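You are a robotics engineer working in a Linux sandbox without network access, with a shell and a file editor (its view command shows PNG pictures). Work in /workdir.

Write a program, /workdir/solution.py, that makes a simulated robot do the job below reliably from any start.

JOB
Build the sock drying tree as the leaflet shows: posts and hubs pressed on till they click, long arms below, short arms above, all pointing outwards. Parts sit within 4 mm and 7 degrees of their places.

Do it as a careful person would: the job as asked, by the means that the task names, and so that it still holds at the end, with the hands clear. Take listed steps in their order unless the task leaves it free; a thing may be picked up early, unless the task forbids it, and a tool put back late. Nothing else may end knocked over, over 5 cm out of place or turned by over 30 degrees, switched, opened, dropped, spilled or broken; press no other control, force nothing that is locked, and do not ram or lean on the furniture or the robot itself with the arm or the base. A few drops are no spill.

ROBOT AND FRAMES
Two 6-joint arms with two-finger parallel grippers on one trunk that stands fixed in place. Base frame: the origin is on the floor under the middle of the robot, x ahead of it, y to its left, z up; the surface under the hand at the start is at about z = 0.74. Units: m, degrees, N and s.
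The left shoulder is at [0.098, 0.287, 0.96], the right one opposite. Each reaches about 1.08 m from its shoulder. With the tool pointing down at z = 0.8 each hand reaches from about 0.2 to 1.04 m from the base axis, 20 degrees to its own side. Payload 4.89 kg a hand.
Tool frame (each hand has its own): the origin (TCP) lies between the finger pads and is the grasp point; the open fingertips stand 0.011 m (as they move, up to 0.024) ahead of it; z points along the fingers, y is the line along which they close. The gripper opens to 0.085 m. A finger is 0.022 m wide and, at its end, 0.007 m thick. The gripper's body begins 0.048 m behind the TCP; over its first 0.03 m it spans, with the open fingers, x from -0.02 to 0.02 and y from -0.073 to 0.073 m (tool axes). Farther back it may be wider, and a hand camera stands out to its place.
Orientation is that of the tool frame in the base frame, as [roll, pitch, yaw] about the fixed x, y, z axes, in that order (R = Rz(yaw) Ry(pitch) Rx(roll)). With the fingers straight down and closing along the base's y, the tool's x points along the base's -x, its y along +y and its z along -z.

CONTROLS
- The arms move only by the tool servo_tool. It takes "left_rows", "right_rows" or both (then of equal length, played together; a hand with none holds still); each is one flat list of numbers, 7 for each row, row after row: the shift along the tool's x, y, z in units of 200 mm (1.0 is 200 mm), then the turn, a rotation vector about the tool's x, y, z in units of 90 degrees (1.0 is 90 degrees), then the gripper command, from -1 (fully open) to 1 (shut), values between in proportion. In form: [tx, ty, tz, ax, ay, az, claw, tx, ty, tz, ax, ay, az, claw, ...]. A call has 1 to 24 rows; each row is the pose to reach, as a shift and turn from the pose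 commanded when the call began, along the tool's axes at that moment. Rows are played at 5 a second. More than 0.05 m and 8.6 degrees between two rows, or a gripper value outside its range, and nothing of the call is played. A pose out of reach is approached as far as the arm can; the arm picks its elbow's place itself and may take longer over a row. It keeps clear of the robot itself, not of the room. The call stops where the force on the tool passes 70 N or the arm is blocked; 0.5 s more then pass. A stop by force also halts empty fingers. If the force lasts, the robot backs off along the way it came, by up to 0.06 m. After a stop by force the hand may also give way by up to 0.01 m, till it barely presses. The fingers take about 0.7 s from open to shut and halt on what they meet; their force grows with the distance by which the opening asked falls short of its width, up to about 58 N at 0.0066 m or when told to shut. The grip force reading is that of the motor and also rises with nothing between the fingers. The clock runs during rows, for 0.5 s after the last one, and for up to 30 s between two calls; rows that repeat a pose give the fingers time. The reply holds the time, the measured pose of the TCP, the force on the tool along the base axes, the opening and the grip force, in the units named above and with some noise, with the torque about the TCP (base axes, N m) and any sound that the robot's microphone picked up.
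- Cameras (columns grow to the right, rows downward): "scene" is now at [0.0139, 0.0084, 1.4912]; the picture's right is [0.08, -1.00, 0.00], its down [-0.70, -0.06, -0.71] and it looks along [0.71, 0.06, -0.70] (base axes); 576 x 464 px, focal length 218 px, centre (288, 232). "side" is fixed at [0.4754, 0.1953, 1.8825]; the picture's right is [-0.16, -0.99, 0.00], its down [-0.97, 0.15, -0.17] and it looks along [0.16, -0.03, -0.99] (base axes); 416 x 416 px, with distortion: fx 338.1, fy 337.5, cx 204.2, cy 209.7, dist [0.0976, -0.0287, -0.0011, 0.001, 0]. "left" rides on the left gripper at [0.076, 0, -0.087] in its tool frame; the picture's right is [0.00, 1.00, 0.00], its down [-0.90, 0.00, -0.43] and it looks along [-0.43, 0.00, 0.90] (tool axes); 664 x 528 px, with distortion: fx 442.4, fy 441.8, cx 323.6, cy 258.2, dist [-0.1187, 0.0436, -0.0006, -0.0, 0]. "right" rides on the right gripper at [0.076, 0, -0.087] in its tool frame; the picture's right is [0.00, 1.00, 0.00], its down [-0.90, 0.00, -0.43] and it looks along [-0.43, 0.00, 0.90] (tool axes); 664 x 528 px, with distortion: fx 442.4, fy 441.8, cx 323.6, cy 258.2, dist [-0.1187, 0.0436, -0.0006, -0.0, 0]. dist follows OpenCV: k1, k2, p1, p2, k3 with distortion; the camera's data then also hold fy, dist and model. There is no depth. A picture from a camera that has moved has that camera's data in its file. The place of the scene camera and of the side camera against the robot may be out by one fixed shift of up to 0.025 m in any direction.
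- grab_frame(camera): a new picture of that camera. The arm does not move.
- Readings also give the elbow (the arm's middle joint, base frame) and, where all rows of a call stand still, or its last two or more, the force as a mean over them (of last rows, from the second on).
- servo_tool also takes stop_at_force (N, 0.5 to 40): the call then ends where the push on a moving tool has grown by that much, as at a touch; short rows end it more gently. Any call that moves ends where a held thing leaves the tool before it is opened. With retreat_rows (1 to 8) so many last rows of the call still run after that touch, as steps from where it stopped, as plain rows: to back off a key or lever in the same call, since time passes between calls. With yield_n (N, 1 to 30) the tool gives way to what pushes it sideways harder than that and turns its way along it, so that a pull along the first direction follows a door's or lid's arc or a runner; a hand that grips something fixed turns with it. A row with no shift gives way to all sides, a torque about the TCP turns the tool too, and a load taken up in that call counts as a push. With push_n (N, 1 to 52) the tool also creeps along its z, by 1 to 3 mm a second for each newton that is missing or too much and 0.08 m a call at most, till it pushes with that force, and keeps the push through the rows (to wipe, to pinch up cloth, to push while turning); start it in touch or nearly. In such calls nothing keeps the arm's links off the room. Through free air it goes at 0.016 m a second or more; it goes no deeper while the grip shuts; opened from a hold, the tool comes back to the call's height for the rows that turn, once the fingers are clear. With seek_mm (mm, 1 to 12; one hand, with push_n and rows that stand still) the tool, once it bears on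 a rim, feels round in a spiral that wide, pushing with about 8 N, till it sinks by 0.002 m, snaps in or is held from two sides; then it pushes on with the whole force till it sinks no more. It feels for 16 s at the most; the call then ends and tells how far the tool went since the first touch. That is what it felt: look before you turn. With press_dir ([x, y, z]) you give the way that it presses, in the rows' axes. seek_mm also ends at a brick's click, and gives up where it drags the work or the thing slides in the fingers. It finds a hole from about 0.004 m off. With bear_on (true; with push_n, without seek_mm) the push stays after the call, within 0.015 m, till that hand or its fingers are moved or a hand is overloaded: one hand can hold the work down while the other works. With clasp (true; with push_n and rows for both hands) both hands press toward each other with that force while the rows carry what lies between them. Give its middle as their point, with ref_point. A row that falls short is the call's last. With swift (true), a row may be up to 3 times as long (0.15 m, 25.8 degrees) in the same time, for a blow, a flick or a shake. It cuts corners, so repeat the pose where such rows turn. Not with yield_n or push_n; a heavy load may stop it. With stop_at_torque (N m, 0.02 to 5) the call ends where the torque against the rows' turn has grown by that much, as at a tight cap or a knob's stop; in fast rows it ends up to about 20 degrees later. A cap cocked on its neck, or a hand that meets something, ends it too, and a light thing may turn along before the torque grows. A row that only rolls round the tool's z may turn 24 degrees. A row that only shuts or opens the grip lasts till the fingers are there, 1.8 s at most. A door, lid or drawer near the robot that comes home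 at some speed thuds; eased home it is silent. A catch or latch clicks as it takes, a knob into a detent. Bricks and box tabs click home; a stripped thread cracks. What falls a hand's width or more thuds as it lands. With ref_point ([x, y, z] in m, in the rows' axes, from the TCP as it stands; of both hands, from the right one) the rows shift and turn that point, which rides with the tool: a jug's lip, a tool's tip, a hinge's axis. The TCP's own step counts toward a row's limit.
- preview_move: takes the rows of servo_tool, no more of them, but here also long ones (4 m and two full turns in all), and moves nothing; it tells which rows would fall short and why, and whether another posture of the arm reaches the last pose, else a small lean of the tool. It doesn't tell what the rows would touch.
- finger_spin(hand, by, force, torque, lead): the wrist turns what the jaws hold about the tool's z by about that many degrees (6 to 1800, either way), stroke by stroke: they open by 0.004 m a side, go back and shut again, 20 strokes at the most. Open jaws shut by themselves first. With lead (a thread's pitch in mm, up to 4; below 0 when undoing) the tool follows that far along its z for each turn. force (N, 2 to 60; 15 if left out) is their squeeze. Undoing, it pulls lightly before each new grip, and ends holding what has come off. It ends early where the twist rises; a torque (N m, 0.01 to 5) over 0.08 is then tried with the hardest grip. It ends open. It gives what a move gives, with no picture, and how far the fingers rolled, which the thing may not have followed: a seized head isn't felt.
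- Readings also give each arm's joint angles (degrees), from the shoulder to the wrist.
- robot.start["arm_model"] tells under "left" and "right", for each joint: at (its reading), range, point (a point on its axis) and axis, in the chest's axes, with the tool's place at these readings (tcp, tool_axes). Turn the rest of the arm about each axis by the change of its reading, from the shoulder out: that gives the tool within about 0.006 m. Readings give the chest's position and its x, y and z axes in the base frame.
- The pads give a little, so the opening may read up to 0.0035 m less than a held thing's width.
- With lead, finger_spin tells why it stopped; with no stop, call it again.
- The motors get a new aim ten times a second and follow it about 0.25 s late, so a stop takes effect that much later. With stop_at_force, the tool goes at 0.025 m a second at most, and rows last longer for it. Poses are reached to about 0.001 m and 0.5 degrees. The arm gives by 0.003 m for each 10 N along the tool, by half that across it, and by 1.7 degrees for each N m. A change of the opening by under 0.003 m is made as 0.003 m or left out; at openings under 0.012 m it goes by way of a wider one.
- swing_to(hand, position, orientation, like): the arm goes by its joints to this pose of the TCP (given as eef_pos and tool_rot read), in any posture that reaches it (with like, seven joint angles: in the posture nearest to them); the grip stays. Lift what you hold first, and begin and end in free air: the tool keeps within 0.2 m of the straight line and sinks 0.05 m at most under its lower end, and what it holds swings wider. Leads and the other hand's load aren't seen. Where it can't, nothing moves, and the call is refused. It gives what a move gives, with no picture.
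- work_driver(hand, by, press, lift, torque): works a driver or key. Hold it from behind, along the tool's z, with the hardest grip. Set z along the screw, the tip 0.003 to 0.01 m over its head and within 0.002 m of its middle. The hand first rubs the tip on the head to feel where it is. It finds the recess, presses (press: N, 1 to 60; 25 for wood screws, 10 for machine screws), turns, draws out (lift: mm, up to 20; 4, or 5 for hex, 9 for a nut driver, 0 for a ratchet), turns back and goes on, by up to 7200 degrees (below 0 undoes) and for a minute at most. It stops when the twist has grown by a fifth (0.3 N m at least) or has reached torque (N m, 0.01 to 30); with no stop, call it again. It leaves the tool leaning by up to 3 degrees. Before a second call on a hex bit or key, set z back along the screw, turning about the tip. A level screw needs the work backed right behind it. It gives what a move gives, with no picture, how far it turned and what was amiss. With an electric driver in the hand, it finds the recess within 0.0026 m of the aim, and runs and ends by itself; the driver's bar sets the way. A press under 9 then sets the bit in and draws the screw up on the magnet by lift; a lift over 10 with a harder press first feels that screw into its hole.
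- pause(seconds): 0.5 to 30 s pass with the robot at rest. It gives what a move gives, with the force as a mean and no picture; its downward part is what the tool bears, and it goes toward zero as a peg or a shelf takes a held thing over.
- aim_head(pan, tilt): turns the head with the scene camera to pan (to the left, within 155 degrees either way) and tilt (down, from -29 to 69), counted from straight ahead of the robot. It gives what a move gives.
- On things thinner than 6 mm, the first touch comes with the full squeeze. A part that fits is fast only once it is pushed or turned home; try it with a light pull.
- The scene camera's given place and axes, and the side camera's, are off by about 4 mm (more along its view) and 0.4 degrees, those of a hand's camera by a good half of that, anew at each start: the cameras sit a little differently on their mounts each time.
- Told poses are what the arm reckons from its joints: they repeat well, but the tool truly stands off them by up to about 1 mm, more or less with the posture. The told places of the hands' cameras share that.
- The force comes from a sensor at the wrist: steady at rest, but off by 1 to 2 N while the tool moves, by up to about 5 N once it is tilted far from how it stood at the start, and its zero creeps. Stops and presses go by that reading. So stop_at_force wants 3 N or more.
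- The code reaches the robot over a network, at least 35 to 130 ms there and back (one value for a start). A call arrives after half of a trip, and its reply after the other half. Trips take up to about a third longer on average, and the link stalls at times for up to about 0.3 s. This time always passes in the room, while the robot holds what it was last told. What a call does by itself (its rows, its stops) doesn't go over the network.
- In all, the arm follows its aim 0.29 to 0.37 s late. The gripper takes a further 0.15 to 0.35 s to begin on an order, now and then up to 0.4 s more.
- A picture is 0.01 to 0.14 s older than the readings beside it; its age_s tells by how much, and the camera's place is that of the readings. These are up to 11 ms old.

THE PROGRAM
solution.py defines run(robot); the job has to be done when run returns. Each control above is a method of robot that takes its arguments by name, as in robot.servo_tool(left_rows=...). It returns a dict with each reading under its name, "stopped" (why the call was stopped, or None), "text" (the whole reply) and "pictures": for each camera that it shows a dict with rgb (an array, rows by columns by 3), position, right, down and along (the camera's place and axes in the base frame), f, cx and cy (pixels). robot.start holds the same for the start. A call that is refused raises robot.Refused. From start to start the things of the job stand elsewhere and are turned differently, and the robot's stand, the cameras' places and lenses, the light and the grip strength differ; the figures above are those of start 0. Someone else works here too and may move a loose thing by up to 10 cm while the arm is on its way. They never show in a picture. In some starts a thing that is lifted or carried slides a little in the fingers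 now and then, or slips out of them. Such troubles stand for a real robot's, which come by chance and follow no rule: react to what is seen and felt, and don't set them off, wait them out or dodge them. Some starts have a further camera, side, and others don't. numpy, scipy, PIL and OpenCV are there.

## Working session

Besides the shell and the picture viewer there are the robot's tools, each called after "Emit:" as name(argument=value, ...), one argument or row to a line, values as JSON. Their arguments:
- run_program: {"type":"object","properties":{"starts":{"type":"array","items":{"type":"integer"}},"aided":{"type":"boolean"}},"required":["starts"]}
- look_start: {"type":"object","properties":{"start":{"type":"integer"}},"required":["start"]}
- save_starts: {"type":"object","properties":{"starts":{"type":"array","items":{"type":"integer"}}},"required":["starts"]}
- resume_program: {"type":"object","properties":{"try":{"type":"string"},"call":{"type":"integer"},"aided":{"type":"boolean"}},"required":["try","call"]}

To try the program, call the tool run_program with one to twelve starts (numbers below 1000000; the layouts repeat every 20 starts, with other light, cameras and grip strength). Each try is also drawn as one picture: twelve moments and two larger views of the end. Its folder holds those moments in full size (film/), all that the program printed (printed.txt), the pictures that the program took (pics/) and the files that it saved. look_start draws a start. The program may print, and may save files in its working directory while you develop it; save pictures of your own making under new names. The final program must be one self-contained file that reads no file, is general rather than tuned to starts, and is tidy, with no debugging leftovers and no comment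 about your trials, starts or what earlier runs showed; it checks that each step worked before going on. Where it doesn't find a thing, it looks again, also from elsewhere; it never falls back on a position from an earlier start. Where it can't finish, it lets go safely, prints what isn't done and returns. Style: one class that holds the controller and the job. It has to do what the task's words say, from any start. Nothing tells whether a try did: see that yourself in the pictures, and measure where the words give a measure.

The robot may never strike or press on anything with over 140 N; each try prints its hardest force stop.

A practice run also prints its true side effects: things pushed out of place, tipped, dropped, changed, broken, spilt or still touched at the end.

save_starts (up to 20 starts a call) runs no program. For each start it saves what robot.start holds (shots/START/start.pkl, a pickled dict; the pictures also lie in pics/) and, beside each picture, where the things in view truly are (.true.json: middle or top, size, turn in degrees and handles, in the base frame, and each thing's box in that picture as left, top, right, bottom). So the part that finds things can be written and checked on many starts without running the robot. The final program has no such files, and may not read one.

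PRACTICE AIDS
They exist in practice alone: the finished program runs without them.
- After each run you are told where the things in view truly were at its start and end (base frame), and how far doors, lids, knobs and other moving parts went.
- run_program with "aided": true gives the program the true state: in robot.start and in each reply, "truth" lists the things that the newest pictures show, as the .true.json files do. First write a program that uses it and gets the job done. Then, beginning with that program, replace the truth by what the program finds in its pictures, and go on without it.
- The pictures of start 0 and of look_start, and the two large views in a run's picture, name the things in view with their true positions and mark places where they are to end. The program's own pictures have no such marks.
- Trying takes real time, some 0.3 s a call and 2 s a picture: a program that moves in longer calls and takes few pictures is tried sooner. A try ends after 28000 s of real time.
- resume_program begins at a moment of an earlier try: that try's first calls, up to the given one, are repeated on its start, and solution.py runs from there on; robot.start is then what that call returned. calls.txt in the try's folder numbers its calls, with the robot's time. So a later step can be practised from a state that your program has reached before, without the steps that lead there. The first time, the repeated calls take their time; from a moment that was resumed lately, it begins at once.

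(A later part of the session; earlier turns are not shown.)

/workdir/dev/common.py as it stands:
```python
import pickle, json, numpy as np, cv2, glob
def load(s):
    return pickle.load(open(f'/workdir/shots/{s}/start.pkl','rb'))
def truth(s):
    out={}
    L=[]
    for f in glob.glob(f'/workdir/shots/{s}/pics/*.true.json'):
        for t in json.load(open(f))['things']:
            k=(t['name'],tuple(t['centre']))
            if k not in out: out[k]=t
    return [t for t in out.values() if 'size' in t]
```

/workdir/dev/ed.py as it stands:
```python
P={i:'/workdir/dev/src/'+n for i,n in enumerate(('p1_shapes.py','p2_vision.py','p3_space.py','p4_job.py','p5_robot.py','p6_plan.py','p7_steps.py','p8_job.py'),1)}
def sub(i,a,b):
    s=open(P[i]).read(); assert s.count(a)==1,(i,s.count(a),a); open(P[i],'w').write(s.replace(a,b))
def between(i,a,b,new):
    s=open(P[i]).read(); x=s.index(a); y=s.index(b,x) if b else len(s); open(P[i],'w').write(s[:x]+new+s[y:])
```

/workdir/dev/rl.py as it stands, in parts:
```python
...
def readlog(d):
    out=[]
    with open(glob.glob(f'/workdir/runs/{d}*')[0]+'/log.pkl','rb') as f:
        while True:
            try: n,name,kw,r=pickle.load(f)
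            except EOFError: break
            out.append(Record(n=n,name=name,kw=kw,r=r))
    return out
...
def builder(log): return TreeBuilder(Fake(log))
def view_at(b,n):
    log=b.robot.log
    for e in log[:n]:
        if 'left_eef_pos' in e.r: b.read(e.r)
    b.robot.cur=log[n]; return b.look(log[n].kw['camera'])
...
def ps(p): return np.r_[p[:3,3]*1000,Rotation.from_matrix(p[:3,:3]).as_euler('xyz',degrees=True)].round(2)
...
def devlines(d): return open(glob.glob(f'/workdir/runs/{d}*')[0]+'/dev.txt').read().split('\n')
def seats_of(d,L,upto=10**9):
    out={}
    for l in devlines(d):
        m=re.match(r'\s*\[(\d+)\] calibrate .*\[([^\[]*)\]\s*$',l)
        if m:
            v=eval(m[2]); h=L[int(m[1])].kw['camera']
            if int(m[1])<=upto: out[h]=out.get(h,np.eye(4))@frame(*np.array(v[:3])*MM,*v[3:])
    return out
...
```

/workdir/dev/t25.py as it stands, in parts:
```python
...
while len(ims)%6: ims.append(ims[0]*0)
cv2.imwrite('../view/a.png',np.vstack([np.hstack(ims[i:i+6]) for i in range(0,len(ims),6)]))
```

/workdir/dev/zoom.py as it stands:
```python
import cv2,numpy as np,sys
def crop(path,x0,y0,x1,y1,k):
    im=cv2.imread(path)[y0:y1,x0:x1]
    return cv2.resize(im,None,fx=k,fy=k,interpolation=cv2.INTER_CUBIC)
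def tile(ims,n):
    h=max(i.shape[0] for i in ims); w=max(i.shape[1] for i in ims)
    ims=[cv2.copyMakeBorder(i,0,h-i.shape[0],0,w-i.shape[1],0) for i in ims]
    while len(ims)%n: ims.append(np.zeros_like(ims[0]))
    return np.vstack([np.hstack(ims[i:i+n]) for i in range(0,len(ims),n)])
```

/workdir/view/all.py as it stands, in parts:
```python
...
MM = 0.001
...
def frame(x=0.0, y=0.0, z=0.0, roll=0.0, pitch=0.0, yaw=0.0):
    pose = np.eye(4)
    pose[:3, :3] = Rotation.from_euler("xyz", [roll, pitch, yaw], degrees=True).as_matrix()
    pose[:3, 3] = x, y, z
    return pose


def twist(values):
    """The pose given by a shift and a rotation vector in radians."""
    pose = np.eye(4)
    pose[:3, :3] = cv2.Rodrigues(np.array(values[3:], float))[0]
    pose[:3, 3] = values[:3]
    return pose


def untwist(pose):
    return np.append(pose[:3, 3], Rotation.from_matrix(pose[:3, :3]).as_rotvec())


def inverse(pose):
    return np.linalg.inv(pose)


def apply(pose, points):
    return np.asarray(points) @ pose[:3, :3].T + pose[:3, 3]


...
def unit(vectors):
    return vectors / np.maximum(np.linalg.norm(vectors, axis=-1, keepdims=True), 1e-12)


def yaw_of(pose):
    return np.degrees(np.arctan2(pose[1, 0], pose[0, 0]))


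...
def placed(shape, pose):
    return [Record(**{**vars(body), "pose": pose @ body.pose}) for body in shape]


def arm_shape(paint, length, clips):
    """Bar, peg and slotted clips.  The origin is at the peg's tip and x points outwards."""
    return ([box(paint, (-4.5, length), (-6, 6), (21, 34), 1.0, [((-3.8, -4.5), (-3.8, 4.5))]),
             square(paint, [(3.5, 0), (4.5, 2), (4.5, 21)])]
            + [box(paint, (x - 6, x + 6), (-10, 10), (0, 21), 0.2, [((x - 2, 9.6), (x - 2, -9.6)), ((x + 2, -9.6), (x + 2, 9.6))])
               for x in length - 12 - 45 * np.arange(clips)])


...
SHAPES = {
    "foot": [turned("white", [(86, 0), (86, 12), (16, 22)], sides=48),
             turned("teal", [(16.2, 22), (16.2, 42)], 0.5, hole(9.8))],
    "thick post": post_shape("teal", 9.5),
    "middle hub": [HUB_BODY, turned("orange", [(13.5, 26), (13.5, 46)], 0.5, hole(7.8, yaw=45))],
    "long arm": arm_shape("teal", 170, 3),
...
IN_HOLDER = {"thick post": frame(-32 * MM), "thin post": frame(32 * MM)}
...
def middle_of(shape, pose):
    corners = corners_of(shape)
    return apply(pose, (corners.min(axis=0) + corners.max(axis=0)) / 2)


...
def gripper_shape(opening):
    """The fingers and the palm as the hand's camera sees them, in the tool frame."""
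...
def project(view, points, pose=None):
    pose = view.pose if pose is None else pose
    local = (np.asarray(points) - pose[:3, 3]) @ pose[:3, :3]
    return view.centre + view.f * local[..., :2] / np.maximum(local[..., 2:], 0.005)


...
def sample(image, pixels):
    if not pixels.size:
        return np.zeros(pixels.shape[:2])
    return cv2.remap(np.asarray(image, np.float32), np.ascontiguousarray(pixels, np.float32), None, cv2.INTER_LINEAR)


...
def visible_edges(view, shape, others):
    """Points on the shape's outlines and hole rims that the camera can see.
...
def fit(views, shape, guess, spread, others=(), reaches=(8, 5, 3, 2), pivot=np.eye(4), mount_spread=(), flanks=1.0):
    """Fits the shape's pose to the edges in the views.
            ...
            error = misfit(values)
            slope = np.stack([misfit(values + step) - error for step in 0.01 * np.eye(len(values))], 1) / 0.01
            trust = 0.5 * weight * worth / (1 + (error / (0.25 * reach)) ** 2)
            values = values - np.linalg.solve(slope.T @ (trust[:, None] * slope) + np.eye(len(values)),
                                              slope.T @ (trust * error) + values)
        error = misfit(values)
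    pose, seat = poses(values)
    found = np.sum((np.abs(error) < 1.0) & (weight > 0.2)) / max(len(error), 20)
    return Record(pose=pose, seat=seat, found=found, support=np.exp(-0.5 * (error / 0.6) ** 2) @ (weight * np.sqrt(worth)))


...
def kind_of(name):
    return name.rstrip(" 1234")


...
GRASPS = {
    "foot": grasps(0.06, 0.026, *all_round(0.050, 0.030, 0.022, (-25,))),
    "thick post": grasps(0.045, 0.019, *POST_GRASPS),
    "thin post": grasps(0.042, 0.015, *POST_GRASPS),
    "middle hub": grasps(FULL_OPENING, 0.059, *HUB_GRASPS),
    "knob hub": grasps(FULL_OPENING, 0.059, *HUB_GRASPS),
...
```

View /workdir/view/a.png

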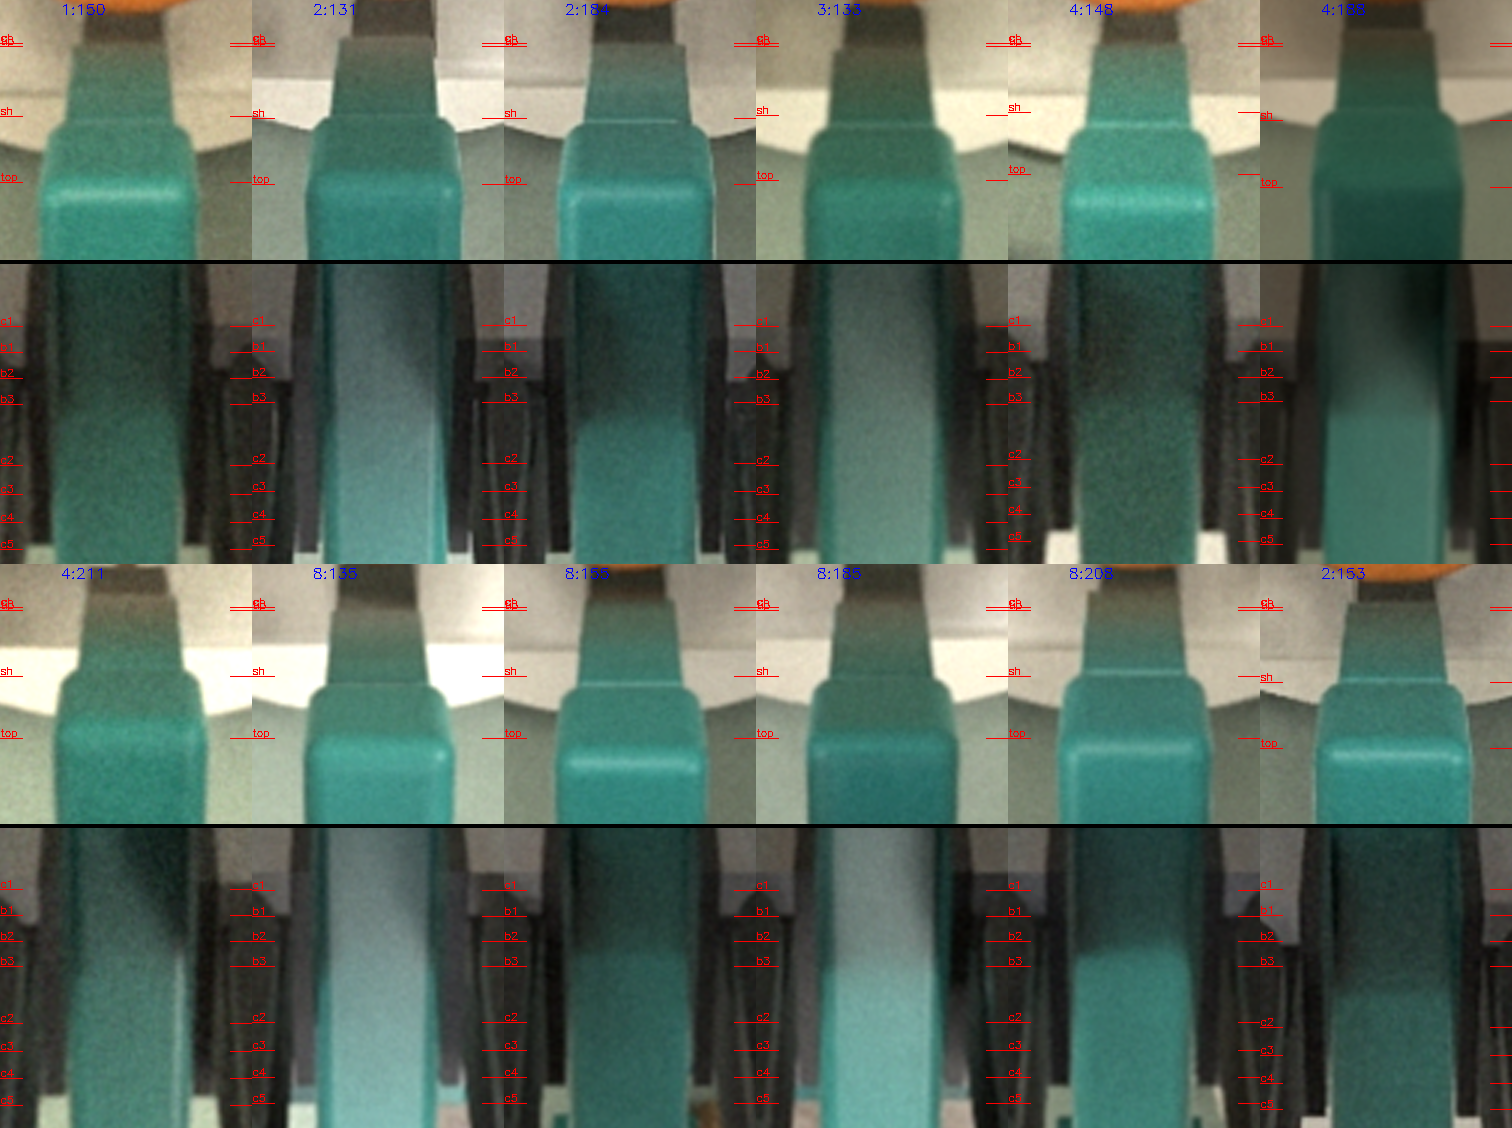

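```bash
cd /workdir/dev; cat > t24.py <<'E'
from rl import *
import rl
fl=float(sys.argv[1]); sx,sz=eval(sys.argv[2])
def cases(d):
    L=readlog(d); b=builder(L); lines=devlines(d); grasp=None
    for i,l in enumerate(lines):
        m=re.match(r'\[(\d+) t=.*pick (\w+) ([a-z ]+\d?) (\d+)$',l)
        if m: grasp=int(m[4]); h=m[2]; g0=None; print(); print(d[-8:],m[1],m[2][0],m[3],grasp,end=': ')
        m=re.match(r'\s*\[(\d+)\] touch (\S+) (\S+) .* (\S+)$',l)
        if m: print(f'T{m[2]}={m[4]}',end=' ')
        m=re.match(r'\s*\[(\d+)\] sight ([a-z ]+\d?) \[([^\]]*)\]',l)
        if m and grasp is not None and g0 is None: v=eval(m[3]); seen=(int(m[1]),frame(*np.array(v[:3])*MM,*v[3:]))
        m=re.match(r'\s*\[(\d+)\] load ([a-z ]+\d?) \[',l)
        if not m: continue
        n=int(m[1]); kind=kind_of(m[2].strip())
        if kind=='foot': g0=1; continue
        if g0 is None:
            hold=GRASPS[kind].tools[grasp]; r=L[seen[0]+3].r; T=frame(*r[h+'_eef_pos'],*r[h+'_tool_rot'])
            pose=seen[1]@IN_HOLDER[kind] if 'post' in kind else seen[1]
            off=untwist(inverse(T)@pose@hold)*[1,0,1,0,1,0]; g0=twist(off)@inverse(hold)
        b.corrections=seats_of(d,L,n); v=view_at(b,n); tool=b.tools[h]
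        others=placed(gripper_shape(b.widths[h]+0.001),tool); v.usable=v.framed
        if 'arm' in kind and tool[2,3]>0.87:
            P=tool@g0; top=0.74+(0.104 if kind=='long arm' else 0.212); c=apply(P,[-0.0215,0,0])
            others+=placed(SHAPES['middle hub' if kind=='long arm' else 'knob hub'],frame(c[0],c[1],top,yaw=yaw_of(P)))
        yield kind,v,tool,g0,others
if __name__=='__main__':
  for d in sys.argv[3:]:
    for kind,v,tool,g0,others in cases(d):
        shape=SHAPES[kind]; out=[]
        e=middle_of(shape,g0)[0]; swing=abs(e)>0.01
        starts=[(-np.sign(e)*p,0) for p in (0,2,4,6,9,-2)] if swing else [(0,z) for z in (0,2,4,8)]
        spread=(sx,1,sz,.3,3,.3) if swing else (sx,1,3,.3,.3,.3)
        for p,z in starts:
            g=frame(z=.007+z*MM)@frame(pitch=p)@frame(z=-.007)@g0
            r=fit([v],shape,tool@g,spread,others,reaches=(6,4,3,2,2),pivot=inverse(g)@frame(z=.007),flanks=fl)
            q=ps(frame(z=-.007)@inverse(tool)@r.pose@inverse(g0)@frame(z=.007)); out.append((round(r.support,1),round(r.found,2),q[0].round(1),q[2].round(1),q[4].round(1)))
        k=int(np.argmax([o[0] for o in out]))
        print('({2} {3} {4} f{1})'.format(*out[k]), '' if k==0 or abs(out[k][4]-out[0][4])+abs(out[k][3]-out[0][3])<.6 else '[first {3} {4} ds{5:.1f}]'.format(*out[0],out[k][0]-out[0][0]),end=' ')
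E
cat > t24.sh <<'E'
(python t24.py $1 $2 014_start1 014_start2 014_start3 014_start4 014_start8 > ../view/o1.txt &  python t24.py $1 $2 014_start5 014_start6 > ../view/o2.txt; wait); cat ../view/o1.txt ../view/o2.txt | grep "(" | sed 's/4_start//' | grep -v "hub\|short arm 2 [12]"
E
bash t24.sh 0.3 "(.3,.2)"
```

```text
1 39 l short arm 1 0: (-0.0 0.0 -0.2 f0.92)  
1 93 l thick post 0: (0.1 0.6 0.2 f0.88)  (0.1 0.6 0.2 f0.55)  T0=-0.9 
1 135 r long arm 1 0: (-0.1 -0.0 -0.2 f0.72)  (-0.1 -0.0 -0.0 f0.62)  (-0.1 -0.0 -0.2 f0.71)  T0=16.2 
2 79 l thick post 0: (-0.0 -0.7 0.1 f0.84)  (-0.1 -0.7 -0.0 f0.49)  T0=1.0 
2 121 l long arm 2 0: (0.1 0.0 -0.2 f0.67)  (0.0 0.0 -0.1 f0.69)  T0=17.5 
2 142 l long arm 4 0: (0.2 0.0 -0.3 f0.83)  (0.2 0.1 -0.3 f0.78)  T0=18.7 T1.6=18.8 T-1.6=-1.2 
2 172 l long arm 3 0: (0.0 0.0 -0.5 f0.82)  (0.0 0.0 -0.5 f0.76)  T0=19.4 T1.6=19.5 T-1.6=-0.4 
2 203 l long arm 1 0: (-0.0 0.0 -0.4 f0.75)  (0.1 0.0 -0.5 f0.77)  (0.0 0.0 -0.5 f0.72)  T0=16.8 
3 39 l long arm 2 0: (0.2 0.1 -0.2 f0.78)  
3 57 l long arm 4 3: (-0.4 0.1 0.1 f0.81)  
3 73 l thick post 0: (0.0 0.1 0.1 f0.83)  (-0.0 0.1 0.1 f0.57)  T0=1.0 
3 121 l long arm 1 0: (0.0 0.0 -0.2 f0.75)  (0.0 0.0 -0.2 f0.74)  (0.0 0.0 -0.2 f0.76)  T0=16.5 
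4 39 l short arm 3 0: (0.1 0.1 -0.2 f0.79)  
4 94 l thick post 0: (-0.1 0.3 0.1 f0.96)  (-0.1 0.3 -0.1 f0.57)  T0=-0.2 
4 136 l long arm 4 0: (-0.1 -0.0 2.2 f0.65) [first -0.0 0.4 ds6.8] (-0.2 -0.0 2.1 f0.63) [first -0.0 0.3 ds3.5] T0=0.9 
4 157 l long arm 3 0: (0.1 0.0 -2.8 f0.65) [first 0.0 0.0 ds0.9] (-0.0 0.0 -2.3 f0.68) [first 0.0 0.0 ds2.4] T0=14.8 
4 176 r long arm 2 0: (-0.0 0.0 0.3 f0.69)  (-0.0 0.0 0.3 f0.75)  T0=16.3 
4 199 l long arm 1 0: (-0.0 0.0 0.1 f0.68)  (-0.0 0.0 0.2 f0.69)  (-0.1 0.0 0.1 f0.79)  T0=14.2 
8 79 l thick post 0: (0.2 1.3 0.4 f0.82)  (0.2 1.3 0.3 f0.56)  T0=-0.6 
8 122 l long arm 1 0: (0.1 0.0 -1.1 f0.68)  (0.1 0.0 -1.8 f0.69)  T0=0.7 
8 144 l long arm 2 0: (0.1 0.0 2.2 f0.67)  (0.4 0.1 3.7 f0.7) [first -0.0 1.9 ds6.1] T0=18.1 T1.6=18.2 T-1.6=-1.6 
8 174 l long arm 4 0: (0.1 0.0 -0.0 f0.68)  (0.0 0.0 -2.0 f0.72) [first 0.0 -0.0 ds0.7] (-0.0 0.0 3.7 f0.54) [first 0.0 0.0 ds3.5] T0=-0.4 
8 196 l long arm 3 0: (0.0 0.0 3.4 f0.66) [first 0.0 -1.6 ds5.2] (-0.0 0.0 3.5 f0.65) [first 0.0 -1.3 ds2.7] T0=16.2 
5 40 l short arm 1 0: (-0.0 0.0 -0.3 f0.56)  
5 58 r short arm 3 3: (-0.1 0.1 0.2 f0.75)  
5 115 l thick post 0: (0.1 3.7 0.1 f0.95)  (0.0 3.7 0.1 f0.53)  T0=-0.8 
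5 156 l long arm 1 0: (0.1 0.0 -0.1 f0.76)  (-0.0 0.0 -0.5 f0.74)  T0=17.7 
5 177 l long arm 4 0: (0.2 0.0 -0.1 f0.66)  (0.2 0.0 -0.1 f0.65)  T0=17.0 
5 198 l long arm 2 0: (0.0 0.0 -2.5 f0.72) [first 0.0 -0.1 ds1.7] (0.0 0.0 -2.5 f0.69)  T0=6.8 
5 217 l long arm 3 0: (-0.0 0.0 -2.1 f0.74) [first 0.0 -0.0 ds0.3] (-0.0 0.0 -2.5 f0.73) [first 0.0 -0.1 ds0.1] T0=19.3 
5 237 l thin post 0: (0.0 0.3 0.2 f0.87)  (0.0 0.3 0.1 f0.55)  T0=16.0 
5 280 r short arm 1 0: (0.0 -0.0 0.3 f0.77)  (0.0 -0.0 0.3 f0.77)  (0.0 0.0 0.3 f0.75)  (0.0 0.0 0.3 f0.77)  (0.0 0.0 0.3 f0.79)  (0.0 0.0 0.3 f0.79)  
5 310 r short arm 1 0: (0.0 0.0 0.3 f0.77)  (-0.0 0.0 0.4 f0.79)  T0=1.2 
5 347 r short arm 3 0: (0.0 0.0 0.6 f0.73)  (-0.0 0.0 0.6 f0.71)  (-0.0 0.0 0.6 f0.72)  T0=17.7 T1.6=17.8 T-1.6=17.4 
5 383 r short arm 4 0: (0.1 0.1 -0.5 f0.74)  (0.2 0.1 -0.5 f0.73)  T0=18.1 T1.6=18.0 T-1.6=-1.6 
5 542 r short arm 2 0: (-0.2 -0.0 -0.3 f0.83)  (0.2 0.1 -0.6 f0.79)  T0=0.1 
6 40 l long arm 4 3: (-0.2 0.1 0.0 f0.76)  
6 57 l short arm 1 0: (-0.2 -0.0 -0.4 f0.74)  
6 115 l thick post 0: (-0.0 0.2 0.1 f0.9)  (-0.1 1.7 -0.1 f0.54)  T0=-0.6 
6 158 l long arm 2 0: (0.2 0.1 -0.4 f0.81)  (0.2 0.1 -0.3 f0.8)  T0=19.3 
6 178 l long arm 3 0: (-0.1 0.0 -0.2 f0.8)  (-0.0 0.0 -0.2 f0.74)  T0=-0.3 
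6 198 r long arm 4 0: (-0.0 0.0 3.7 f0.75) [first 0.0 0.1 ds0.3] (-0.0 0.0 0.1 f0.83)  T0=1.3 
6 220 l long arm 1 0: (-0.0 0.0 4.3 f0.63) [first 0.0 1.2 ds11.0] (0.1 0.0 4.2 f0.6) [first -0.0 1.4 ds4.3] T0=17.0 
6 245 l thin post 0: (-0.0 -0.0 0.1 f0.78)  (-0.0 0.0 -0.0 f0.57)  T0=1.4 
6 288 r short arm 3 0: (0.0 0.0 -0.6 f0.79)  (-0.0 0.0 1.6 f0.75) [first 0.0 -0.6 ds0.4] T0=-0.9 
6 309 l short arm 1 0: (-0.0 0.0 4.7 f0.7) [first 0.0 1.4 ds14.7] (-0.1 -0.0 4.8 f0.77) [first -0.0 1.4 ds14.2] T0=1.9 
6 332 r short arm 2 0: (0.3 0.1 -0.1 f0.92)  (0.2 0.1 -0.1 f0.88)  T0=-1.7 
6 353 r short arm 4 0: (0.3 0.0 4.3 f0.31)  (0.0 -0.0 7.1 f0.29) [first -0.0 1.4 ds2.6] 
6 374 r short arm 4 0: (-0.0 0.0 -0.1 f0.86)  (0.3 0.1 -0.3 f0.73)  T0=16.4 
```

```bash
cd /workdir/dev; cat > t26.py <<'E'
from rl import *
ims=[]
for a in sys.argv[1:]:
    d,n=a.split(':'); d='014_start'+d if len(d)<3 else d; n=int(n); L=readlog(d); b=builder(L); b.corrections=seats_of(d,L,n)
    v=view_at(b,n); h=L[n].kw['camera']; tool=b.tools[h]; v.usable=v.framed
    g0=inverse(GRASPS['long arm'].tools[0]); P=tool@g0
    k=3; im=cv2.resize(np.clip(v.rgb[:,:,::-1]*1.5,0,255).astype(np.uint8),None,fx=k,fy=k,interpolation=cv2.INTER_CUBIC)
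    c=project(v,apply(P,[[.11,0,.03]]))[0]
    for name,pt in dict(b0=(107,0),c2=(107,21),c3=(111,21),c4=(115,21),c5=(119,21),b3=(119,0),n0=(152,0),n1=(152,21)).items():
        u=project(v,apply(P,[[pt[0]*MM,0,pt[1]*MM]]))[0]; y=int(round((u[1]+.5)*k-.5)); x=int((c[0]-42)*k)
        cv2.line(im,(x,y),(x+22,y),(0,0,255),1); cv2.putText(im,name,(x,y-2),0,0.35,(0,0,255)); x2=int((c[0]+42)*k); cv2.line(im,(x2-22,y),(x2,y),(0,0,255),1)
    x0,x1=int((c[0]-42)*k),int((c[0]+42)*k)
    col=im[-460:,x0:x1].copy(); cv2.putText(col,a,(60,14),0,0.5,(255,255,255),1); ims.append(cv2.resize(col,(252,460)))
while len(ims)%6: ims.append(ims[0]*0)
cv2.imwrite('../view/a.png',np.vstack([np.hstack(ims[i:i+6]) for i in range(0,len(ims),6)]))
E
grep -h "load long" ../runs/014_start[56]/dev.txt | cut -c1-80; python t26.py 1:150 2:131 4:148 4:168 4:188 4:211 8:135 8:155 8:185 8:189 8:208 6:231
```

```text
  [169] load long arm 1 [-1.3, -0.3, 2.8, -0.1, -1.0, 0.2] sc 0.92 f 0.88 v 0.63
  [171] load long arm 1 [-0.1, -0.0, 0.3, -0.1, -0.0, 0.0] sc 0.92 f 0.90 v 0.63
  [187] load long arm 4 [-1.1, -0.2, 2.5, 0.2, -0.9, 0.2] sc 0.92 f 0.74 v 0.61 
  [189] load long arm 4 [-0.2, 0.0, 0.9, 0.1, 0.9, 0.0] sc 0.91 f 0.75 v 0.63 
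  [208] load long arm 2 [-1.6, -0.2, 2.3, 0.1, 2.7, 0.2] sc 0.79 f 0.78 v 0.67 
  [210] load long arm 2 [-0.9, -0.0, -0.2, 0.0, 0.4, -0.0] sc 0.77 f 0.71 v 0.67
  [229] load long arm 3 [-1.8, -0.2, 2.0, 0.0, 3.0, 0.2] sc 0.79 f 0.72 v 0.67 
  [231] load long arm 3 [-0.6, -0.0, 0.9, 0.0, -0.4, 0.0] sc 0.77 f 0.72 v 0.67 
  [51] load long arm 4 [-0.3, -0.5, 0.3, -0.0, -0.2, -0.1] sc 0.95 f 0.79 v 0.65
  [169] load long arm 2 [-0.2, -0.1, 0.9, 0.2, -0.7, -0.0] sc 0.87 f 0.83 v 0.59
  [171] load long arm 2 [-0.0, -0.1, 0.6, -0.0, -0.5, 0.1] sc 0.88 f 0.82 v 0.58
  [189] load long arm 3 [-0.7, -0.2, 1.2, 0.1, -0.7, -0.1] sc 0.92 f 0.86 v 0.58
  [191] load long arm 3 [-0.3, -0.0, 0.5, -0.0, -0.2, 0.0] sc 0.92 f 0.85 v 0.58
  [211] load long arm 4 [-0.8, 0.5, 1.5, 0.1, 2.8, 0.1] sc 0.73 f 0.77 v 0.68 
  [213] load long arm 4 [-0.1, 0.0, 0.5, 0.1, -0.3, 0.0] sc 0.68 f 0.76 v 0.68 
  [234] load long arm 1 [-1.5, -0.2, 1.7, -0.0, 3.7, -0.0] sc 0.85 f 0.74 v 0.70
  [236] load long arm 1 [-0.2, -0.0, 1.2, -0.0, -0.7, -0.0] sc 0.83 f 0.84 v 0.6Traceback (most recent call last):
  File "/workdir/dev/t26.py", line 5, in <module>
    v=view_at(b,n); h=L[n].kw['camera']; tool=b.tools[h]; v.usable=v.framed
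  File "/workdir/dev/rl.py", line 28, in view_at
    b.robot.cur=log[n]; return b.look(log[n].kw['camera'])
                                      ~~~~~~~~~^^^^^^^^^^
KeyError: 'camera'
```

View /workdir/view/a.png

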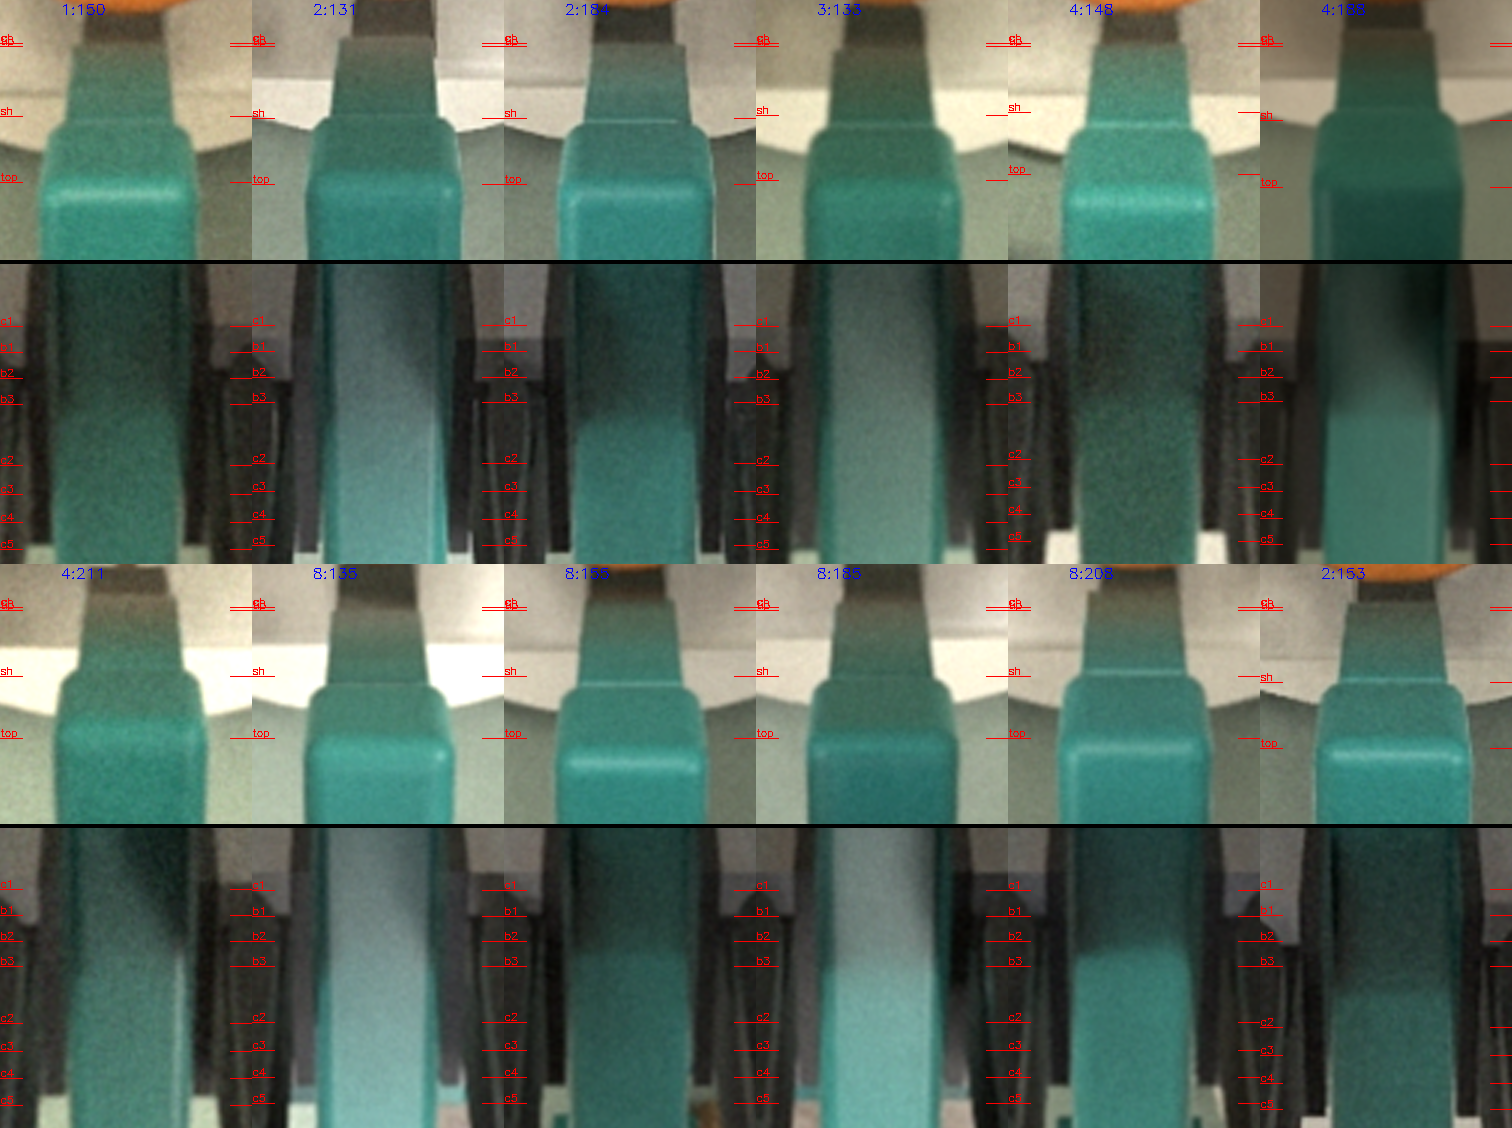

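```bash
cd /workdir/dev; python t26.py 1:150 2:131 4:148 4:168 4:188 4:211 8:135 8:155 8:185 8:208 5:208 6:234
```

```text
(no output)
```

View /workdir/view/a.png

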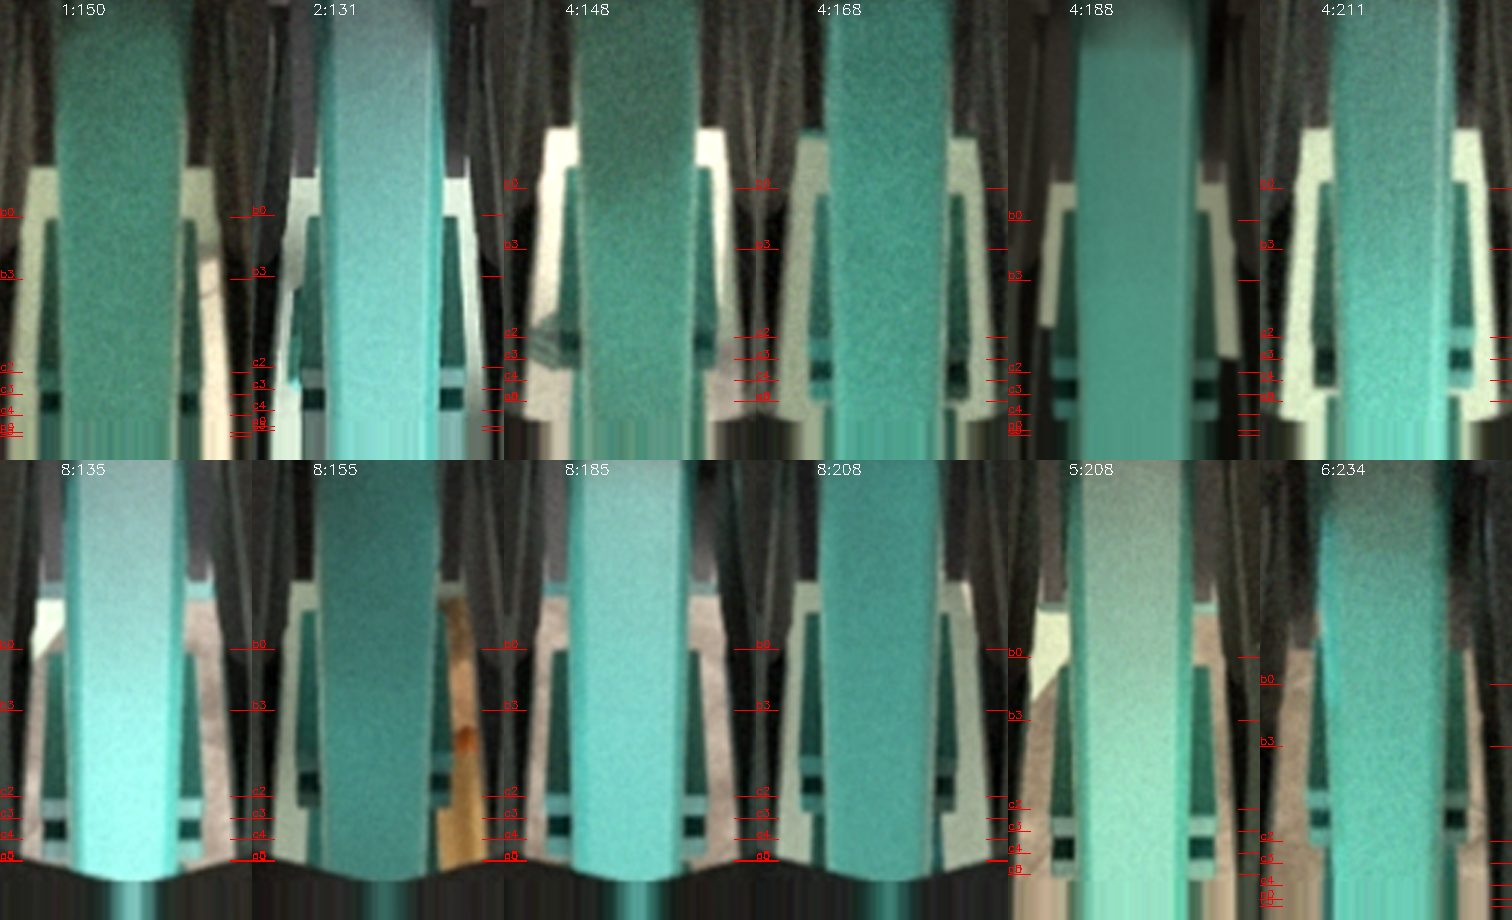

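```bash
cd /workdir/dev; python - <<'E'
from ed import *
sub(1,"(0, 21), 0.2, [((x - 2, 9.6), (x - 2, -9.6)), ((x + 2, -9.6), (x + 2, 9.6))])\n               for x in","(0, 21), 0.2) for x in")
sub(2,"@ (weight * np.sqrt(worth)))","@ (weight * worth))")
E
sed -i 's/(0,2,4,6,9,-2)/(0,2,4,6,9)/' t24.py; bash t24.sh 0.1 "(.3,.2)" | grep -v post
```

```text
1 39 l short arm 1 0: (-0.0 -0.0 -0.3 f0.9)  
1 135 r long arm 1 0: (-0.2 -0.0 -0.3 f0.68)  (0.1 0.0 0.6 f0.5)  (-0.1 -0.0 -0.3 f0.61)  T0=16.2 
2 121 l long arm 2 0: (0.1 0.0 -0.2 f0.65)  (0.1 0.0 -2.6 f0.69)  T0=17.5 
2 142 l long arm 4 0: (0.2 0.0 -0.3 f0.82)  (0.2 0.0 -0.4 f0.74)  T0=18.7 T1.6=18.8 T-1.6=-1.2 
2 172 l long arm 3 0: (0.0 0.0 -0.6 f0.83)  (0.0 0.0 -0.5 f0.79)  T0=19.4 T1.6=19.5 T-1.6=-0.4 
2 203 l long arm 1 0: (-0.0 -0.0 -0.5 f0.73)  (0.1 0.0 -0.6 f0.74)  (0.1 0.0 -0.6 f0.7)  T0=16.8 
3 39 l long arm 2 0: (0.2 0.1 -0.3 f0.75)  
3 57 l long arm 4 3: (-0.0 0.0 -0.0 f0.64)  
3 121 l long arm 1 0: (0.1 0.0 -0.3 f0.72)  (0.0 0.0 -0.3 f0.71)  (0.0 0.0 -0.3 f0.69)  T0=16.5 
4 39 l short arm 3 0: (0.1 0.0 -0.3 f0.69)  
4 136 l long arm 4 0: (-0.2 -0.0 2.1 f0.54)  (-0.2 -0.0 2.1 f0.54) [first -0.0 0.3 ds0.1] T0=0.9 
4 157 l long arm 3 0: (0.0 0.0 -0.0 f0.56)  (0.2 0.0 -0.1 f0.54)  T0=14.8 
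4 176 r long arm 2 0: (-0.0 0.0 0.2 f0.67)  (-0.0 0.0 0.2 f0.73)  T0=16.3 
4 199 l long arm 1 0: (0.0 0.0 0.0 f0.67)  (-0.0 -0.0 0.1 f0.69)  (-0.0 0.0 0.1 f0.68)  T0=14.2 
8 122 l long arm 1 0: (0.1 0.0 -0.1 f0.6)  (0.1 0.0 -0.1 f0.57)  T0=0.7 
8 144 l long arm 2 0: (0.0 0.0 2.0 f0.66)  (0.1 0.0 2.4 f0.64)  T0=18.1 T1.6=18.2 T-1.6=-1.6 
8 174 l long arm 4 0: (0.2 0.0 -0.1 f0.68)  (0.2 0.0 -0.1 f0.66)  (0.1 0.0 -0.0 f0.62)  T0=-0.4 
8 196 l long arm 3 0: (0.1 0.0 -1.4 f0.75)  (0.2 0.0 -1.1 f0.73)  T0=16.2 
5 40 l short arm 1 0: (-0.0 0.0 -1.4 f0.61)  
5 58 r short arm 3 3: (-0.2 0.1 0.6 f0.68)  
5 156 l long arm 1 0: (0.0 0.0 -0.1 f0.65)  (0.0 0.0 -0.3 f0.61)  T0=17.7 
5 177 l long arm 4 0: (0.1 0.0 -0.1 f0.53)  (0.1 0.0 -0.1 f0.53)  T0=17.0 
5 198 l long arm 2 0: (0.1 0.0 -0.0 f0.68)  (0.1 0.0 -2.4 f0.7)  T0=6.8 
5 217 l long arm 3 0: (0.0 0.0 -0.0 f0.72)  (0.0 0.0 -0.1 f0.65)  T0=19.3 
5 280 r short arm 1 0: (-0.0 -0.0 0.2 f0.77)  (0.0 0.0 0.2 f0.78)  (-0.0 -0.0 0.2 f0.76)  (-0.0 0.0 0.2 f0.78)  (-0.0 -0.0 0.2 f0.78)  (0.0 0.0 0.2 f0.79)  
5 310 r short arm 1 0: (0.0 0.0 0.2 f0.69)  (-0.0 0.0 0.2 f0.72)  T0=1.2 
5 347 r short arm 3 0: (-0.0 -0.0 0.6 f0.66) [first 0.0 -0.4 ds1.2] (-0.0 0.0 0.6 f0.62) [first 0.0 -0.4 ds1.1] (-0.0 0.0 0.6 f0.62) [first 0.0 -0.4 ds0.9] T0=17.7 T1.6=17.8 T-1.6=17.4 
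5 383 r short arm 4 0: (-0.1 -0.0 -1.1 f0.56)  (0.1 0.0 -0.7 f0.51)  T0=18.1 T1.6=18.0 T-1.6=-1.6 
5 542 r short arm 2 0: (-0.2 -0.0 -0.3 f0.74)  (-0.2 -0.0 -0.2 f0.77)  T0=0.1 
6 40 l long arm 4 3: (-0.2 0.0 0.1 f0.71)  
6 57 l short arm 1 0: (-0.2 -0.0 -0.5 f0.75)  
6 158 l long arm 2 0: (0.2 0.0 -0.4 f0.78)  (0.2 0.0 -0.4 f0.83)  T0=19.3 
6 178 l long arm 3 0: (-0.1 -0.0 -0.3 f0.75)  (-0.1 -0.0 -0.3 f0.71)  T0=-0.3 
6 198 r long arm 4 0: (0.0 0.0 2.8 f0.78) [first 0.0 0.1 ds0.2] (-0.0 0.0 0.1 f0.86)  T0=1.3 
6 220 l long arm 1 0: (-0.0 0.0 4.3 f0.61) [first 0.0 2.7 ds1.4] (0.0 0.0 2.9 f0.59)  T0=17.0 
6 288 r short arm 3 0: (0.0 0.0 -0.7 f0.73)  (-0.0 0.0 1.7 f0.66) [first 0.0 -0.8 ds1.2] T0=-0.9 
6 309 l short arm 1 0: (0.0 0.0 4.6 f0.68) [first 0.0 0.4 ds2.3] (-0.1 -0.0 4.8 f0.74) [first -0.0 0.5 ds3.4] T0=1.9 
6 332 r short arm 2 0: (0.2 0.0 -0.2 f0.9)  (0.2 0.0 -0.2 f0.87)  T0=-1.7 
6 353 r short arm 4 0: (0.2 0.0 4.2 f0.31) [first -0.0 3.6 ds0.7] (-0.0 -0.0 1.2 f0.28)  
6 374 r short arm 4 0: (-0.0 0.0 -0.1 f0.86) [first 0.0 -2.0 ds0.2] (0.1 0.0 -1.9 f0.76)  T0=16.4 
```

```bash
cd /workdir/dev; cat > t27.py <<'E'
from rl import *
sys.argv=[sys.argv[0],'0.1','(.3,.2)']+sys.argv[1:]
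import t24
def contrast(view,shape,others):
    edges=visible_edges(view,shape,others)
    pixels=project(view,edges.place); across=unit(project(view,edges.place+0.1*MM*edges.outward)-pixels)
    ch=~edges.is_rim&(np.abs(across[:,1])>0.7); pixels,across=pixels[ch],across[ch]
    steps=np.array([-3,-1.5,1.5,3])
    v=sample(view.paints[shape[0].paint],pixels[:,None]+steps[None,:,None]*across[:,None])
    return (v@[.5,.5,-.5,-.5]).sum(),ch.sum()
for d in sys.argv[3:]:
    for kind,v,tool,g0,others in t24.cases(d):
        if 'arm' not in kind: continue
        shape=SHAPES[kind]; e=middle_of(shape,g0)[0]
        r=fit([v],shape,tool@g0,(.1,1,.1,.3,.1,.3),others,reaches=(6,3,2),pivot=inverse(g0)@frame(z=.007))
        g1=inverse(tool)@r.pose; P=np.arange(-3,10,.5)
        s=np.array([contrast(v,placed(shape,tool@frame(z=.007)@frame(pitch=-np.sign(e)*p)@frame(z=-.007)@g1),others) for p in P])
        k=s[:,0].argmax(); far=np.abs(P-P[k])>1.3
        print(f'({P[k]} s{s[k,0]:.1f}/{s[k,1]:.0f} alt {P[far][s[far,0].argmax()]} s{s[far,0].max():.1f})',end=' ')
E
(python t27.py 014_start1 014_start2 014_start3 014_start4 014_start8 > ../view/o1.txt &  python t27.py 014_start5 014_start6 > ../view/o2.txt; wait); cat ../view/o1.txt ../view/o2.txt | grep "(" | sed 's/4_start//' | cut -c1-170
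```

```text
1 39 l short arm 1 0: (-1.0 s3.1/6 alt -3.0 s2.8) 
1 135 r long arm 1 0: (-1.0 s1.7/7 alt -3.0 s0.1) (-0.5 s1.4/7 alt 8.0 s0.3) (-1.0 s1.8/7 alt 8.5 s0.2) T0=16.2 
2 121 l long arm 2 0: (-0.5 s2.4/8 alt 1.5 s0.6) (-0.5 s2.2/8 alt 1.5 s0.5) T0=17.5 
2 142 l long arm 4 0: (-0.5 s2.0/6 alt 4.0 s0.1) (-0.5 s2.0/7 alt 1.0 s0.1) T0=18.7 T1.6=18.8 T-1.6=-1.2 
2 172 l long arm 3 0: (-0.5 s2.0/8 alt 5.5 s0.1) (-0.5 s1.9/4 alt 6.0 s0.1) T0=19.4 T1.6=19.5 T-1.6=-0.4 
2 203 l long arm 1 0: (-1.0 s2.2/7 alt -2.5 s0.0) (-0.5 s1.9/6 alt -2.0 s0.2) (-0.5 s2.1/7 alt -2.0 s0.1) T0=16.8 
3 39 l long arm 2 0: (0.0 s5.6/6 alt -1.5 s3.3) 
3 57 l long arm 4 3: (0.0 s8.0/12 alt -1.5 s6.3) 
3 121 l long arm 1 0: (-0.5 s2.0/7 alt 1.0 s0.3) (-0.5 s1.9/7 alt 1.0 s0.3) (-0.5 s2.0/7 alt 1.0 s0.3) T0=16.5 
4 39 l short arm 3 0: (-0.5 s4.6/8 alt -3.0 s3.5) 
4 136 l long arm 4 0: (1.5 s2.0/8 alt -3.0 s0.4) (1.5 s2.0/8 alt 9.5 s0.0) T0=0.9 
4 157 l long arm 3 0: (0.0 s2.6/8 alt 1.5 s0.5) (0.0 s2.6/8 alt 1.5 s0.4) T0=14.8 
4 176 r long arm 2 0: (0.0 s2.0/7 alt -2.0 s0.7) (0.0 s1.9/6 alt -2.0 s0.7) T0=16.3 
4 199 l long arm 1 0: (0.0 s2.2/8 alt 1.5 s0.4) (0.0 s2.2/8 alt 1.5 s0.5) (0.0 s2.3/8 alt 1.5 s0.4) T0=14.2 
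8 122 l long arm 1 0: (0.0 s3.1/8 alt 1.5 s0.8) (0.0 s2.8/4 alt 1.5 s0.6) T0=0.7 
8 144 l long arm 2 0: (4.0 s1.7/8 alt -3.0 s0.2) (3.5 s1.9/4 alt 5.5 s0.2) T0=18.1 T1.6=18.2 T-1.6=-1.6 
8 174 l long arm 4 0: (0.0 s2.6/8 alt 7.0 s0.8) (0.0 s2.7/8 alt 7.0 s0.7) (0.0 s2.7/4 alt 6.5 s0.9) T0=-0.4 
8 196 l long arm 3 0: (3.0 s2.6/8 alt 4.5 s0.3) (3.0 s2.6/4 alt 4.5 s0.4) T0=16.2 
5 40 l short arm 1 0: (-3.0 s2.6/7 alt -1.0 s1.3) 
5 58 r short arm 3 3: (1.5 s15.7/21 alt 3.0 s13.9) 
5 156 l long arm 1 0: (-0.5 s1.9/7 alt 2.0 s0.2) (0.0 s1.4/7 alt 5.0 s0.1) T0=17.7 
5 177 l long arm 4 0: (0.0 s1.4/7 alt 3.0 s0.4) (0.0 s2.3/7 alt 1.5 s0.2) T0=17.0 
5 198 l long arm 2 0: (0.0 s2.6/7 alt 6.0 s0.6) (0.0 s2.7/3 alt 6.0 s0.5) T0=6.8 
5 217 l long arm 3 0: (-0.5 s2.0/7 alt 1.5 s0.2) (-0.5 s1.9/3 alt 2.0 s0.1) T0=19.3 
5 280 r short arm 1 0: (-3.0 s2.8/8 alt -1.5 s1.7) (0.0 s0.7/3 alt -3.0 s0.0) (0.5 s0.8/3 alt -1.0 s0.0) (0.5 s0.8/3 alt -1.0 s0.0) (0.5 s0.8/3 alt -1.0 s0.0) (0.0 s4.1/7
5 310 r short arm 1 0: (-3.0 s2.7/8 alt -1.5 s1.6) (0.5 s0.8/4 alt 9.0 s0.0) T0=1.2 
5 347 r short arm 3 0: (0.5 s4.6/7 alt 2.0 s3.3) (-3.0 s2.6/8 alt 0.5 s2.0) (-3.0 s3.1/8 alt -1.5 s2.3) T0=17.7 T1.6=17.8 T-1.6=17.4 
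5 383 r short arm 4 0: (-3.0 s3.5/8 alt -1.0 s3.1) (-1.0 s2.9/8 alt 2.5 s2.6) T0=18.1 T1.6=18.0 T-1.6=-1.6 
5 413 r short arm 2 20: (0.5 s87.3/122 alt 2.0 s73.3) 
5 446 r short arm 2 16: (4.0 s100.5/119 alt 1.0 s97.8) 
5 467 r short arm 2 16: (4.5 s98.9/119 alt 6.0 s97.6) 
5 487 r short arm 2 16: (6.0 s100.0/124 alt 4.5 s97.7) 
5 507 r short arm 2 16: (5.5 s100.1/123 alt 4.0 s98.5) 
5 523 r short arm 2 12: (-1.0 s9.2/127 alt -2.5 s8.0) (-3.0 s6.5/142 alt -1.5 s6.0) 
5 542 r short arm 2 0: (-1.0 s3.3/8 alt -3.0 s3.1) (-1.0 s2.0/8 alt -3.0 s0.0) T0=0.1 
6 40 l long arm 4 3: (-0.5 s9.8/12 alt 1.0 s6.2) 
6 57 l short arm 1 0: (-3.0 s4.0/7 alt -1.5 s2.8) 
6 158 l long arm 2 0: (-0.5 s1.2/6 alt -2.0 s0.7) (-0.5 s1.1/2 alt -2.0 s0.6) T0=19.3 
6 178 l long arm 3 0: (-0.5 s1.2/6 alt -3.0 s1.0) (-0.5 s1.0/6 alt 1.0 s0.0) T0=-0.3 
6 198 r long arm 4 0: (0.0 s1.0/6 alt 5.0 s0.1) (0.0 s0.9/2 alt 5.0 s0.2) T0=1.3 
6 220 l long arm 1 0: (4.5 s1.6/8 alt 3.0 s1.0) (4.5 s1.6/4 alt 3.0 s1.0) T0=17.0 
6 288 r short arm 3 0: (-3.0 s1.3/6 alt -1.0 s1.2) (-1.0 s0.8/6 alt 9.5 s0.5) T0=-0.9 
6 309 l short arm 1 0: (0.5 s4.2/9 alt -1.0 s3.5) (4.5 s1.8/5 alt 1.0 s1.8) T0=1.9 
6 332 r short arm 2 0: (0.0 s4.9/6 alt 1.5 s3.2) (-0.5 s3.6/6 alt -2.0 s3.4) T0=-1.7 
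6 353 r short arm 4 0: (8.5 s4.5/9 alt 7.0 s4.2) (4.0 s4.0/9 alt 7.0 s3.5) 
6 374 r short arm 4 0: (-0.5 s4.4/6 alt -2.0 s4.0) (8.0 s0.7/6 alt 5.0 s0.7) T0=16.4 
```

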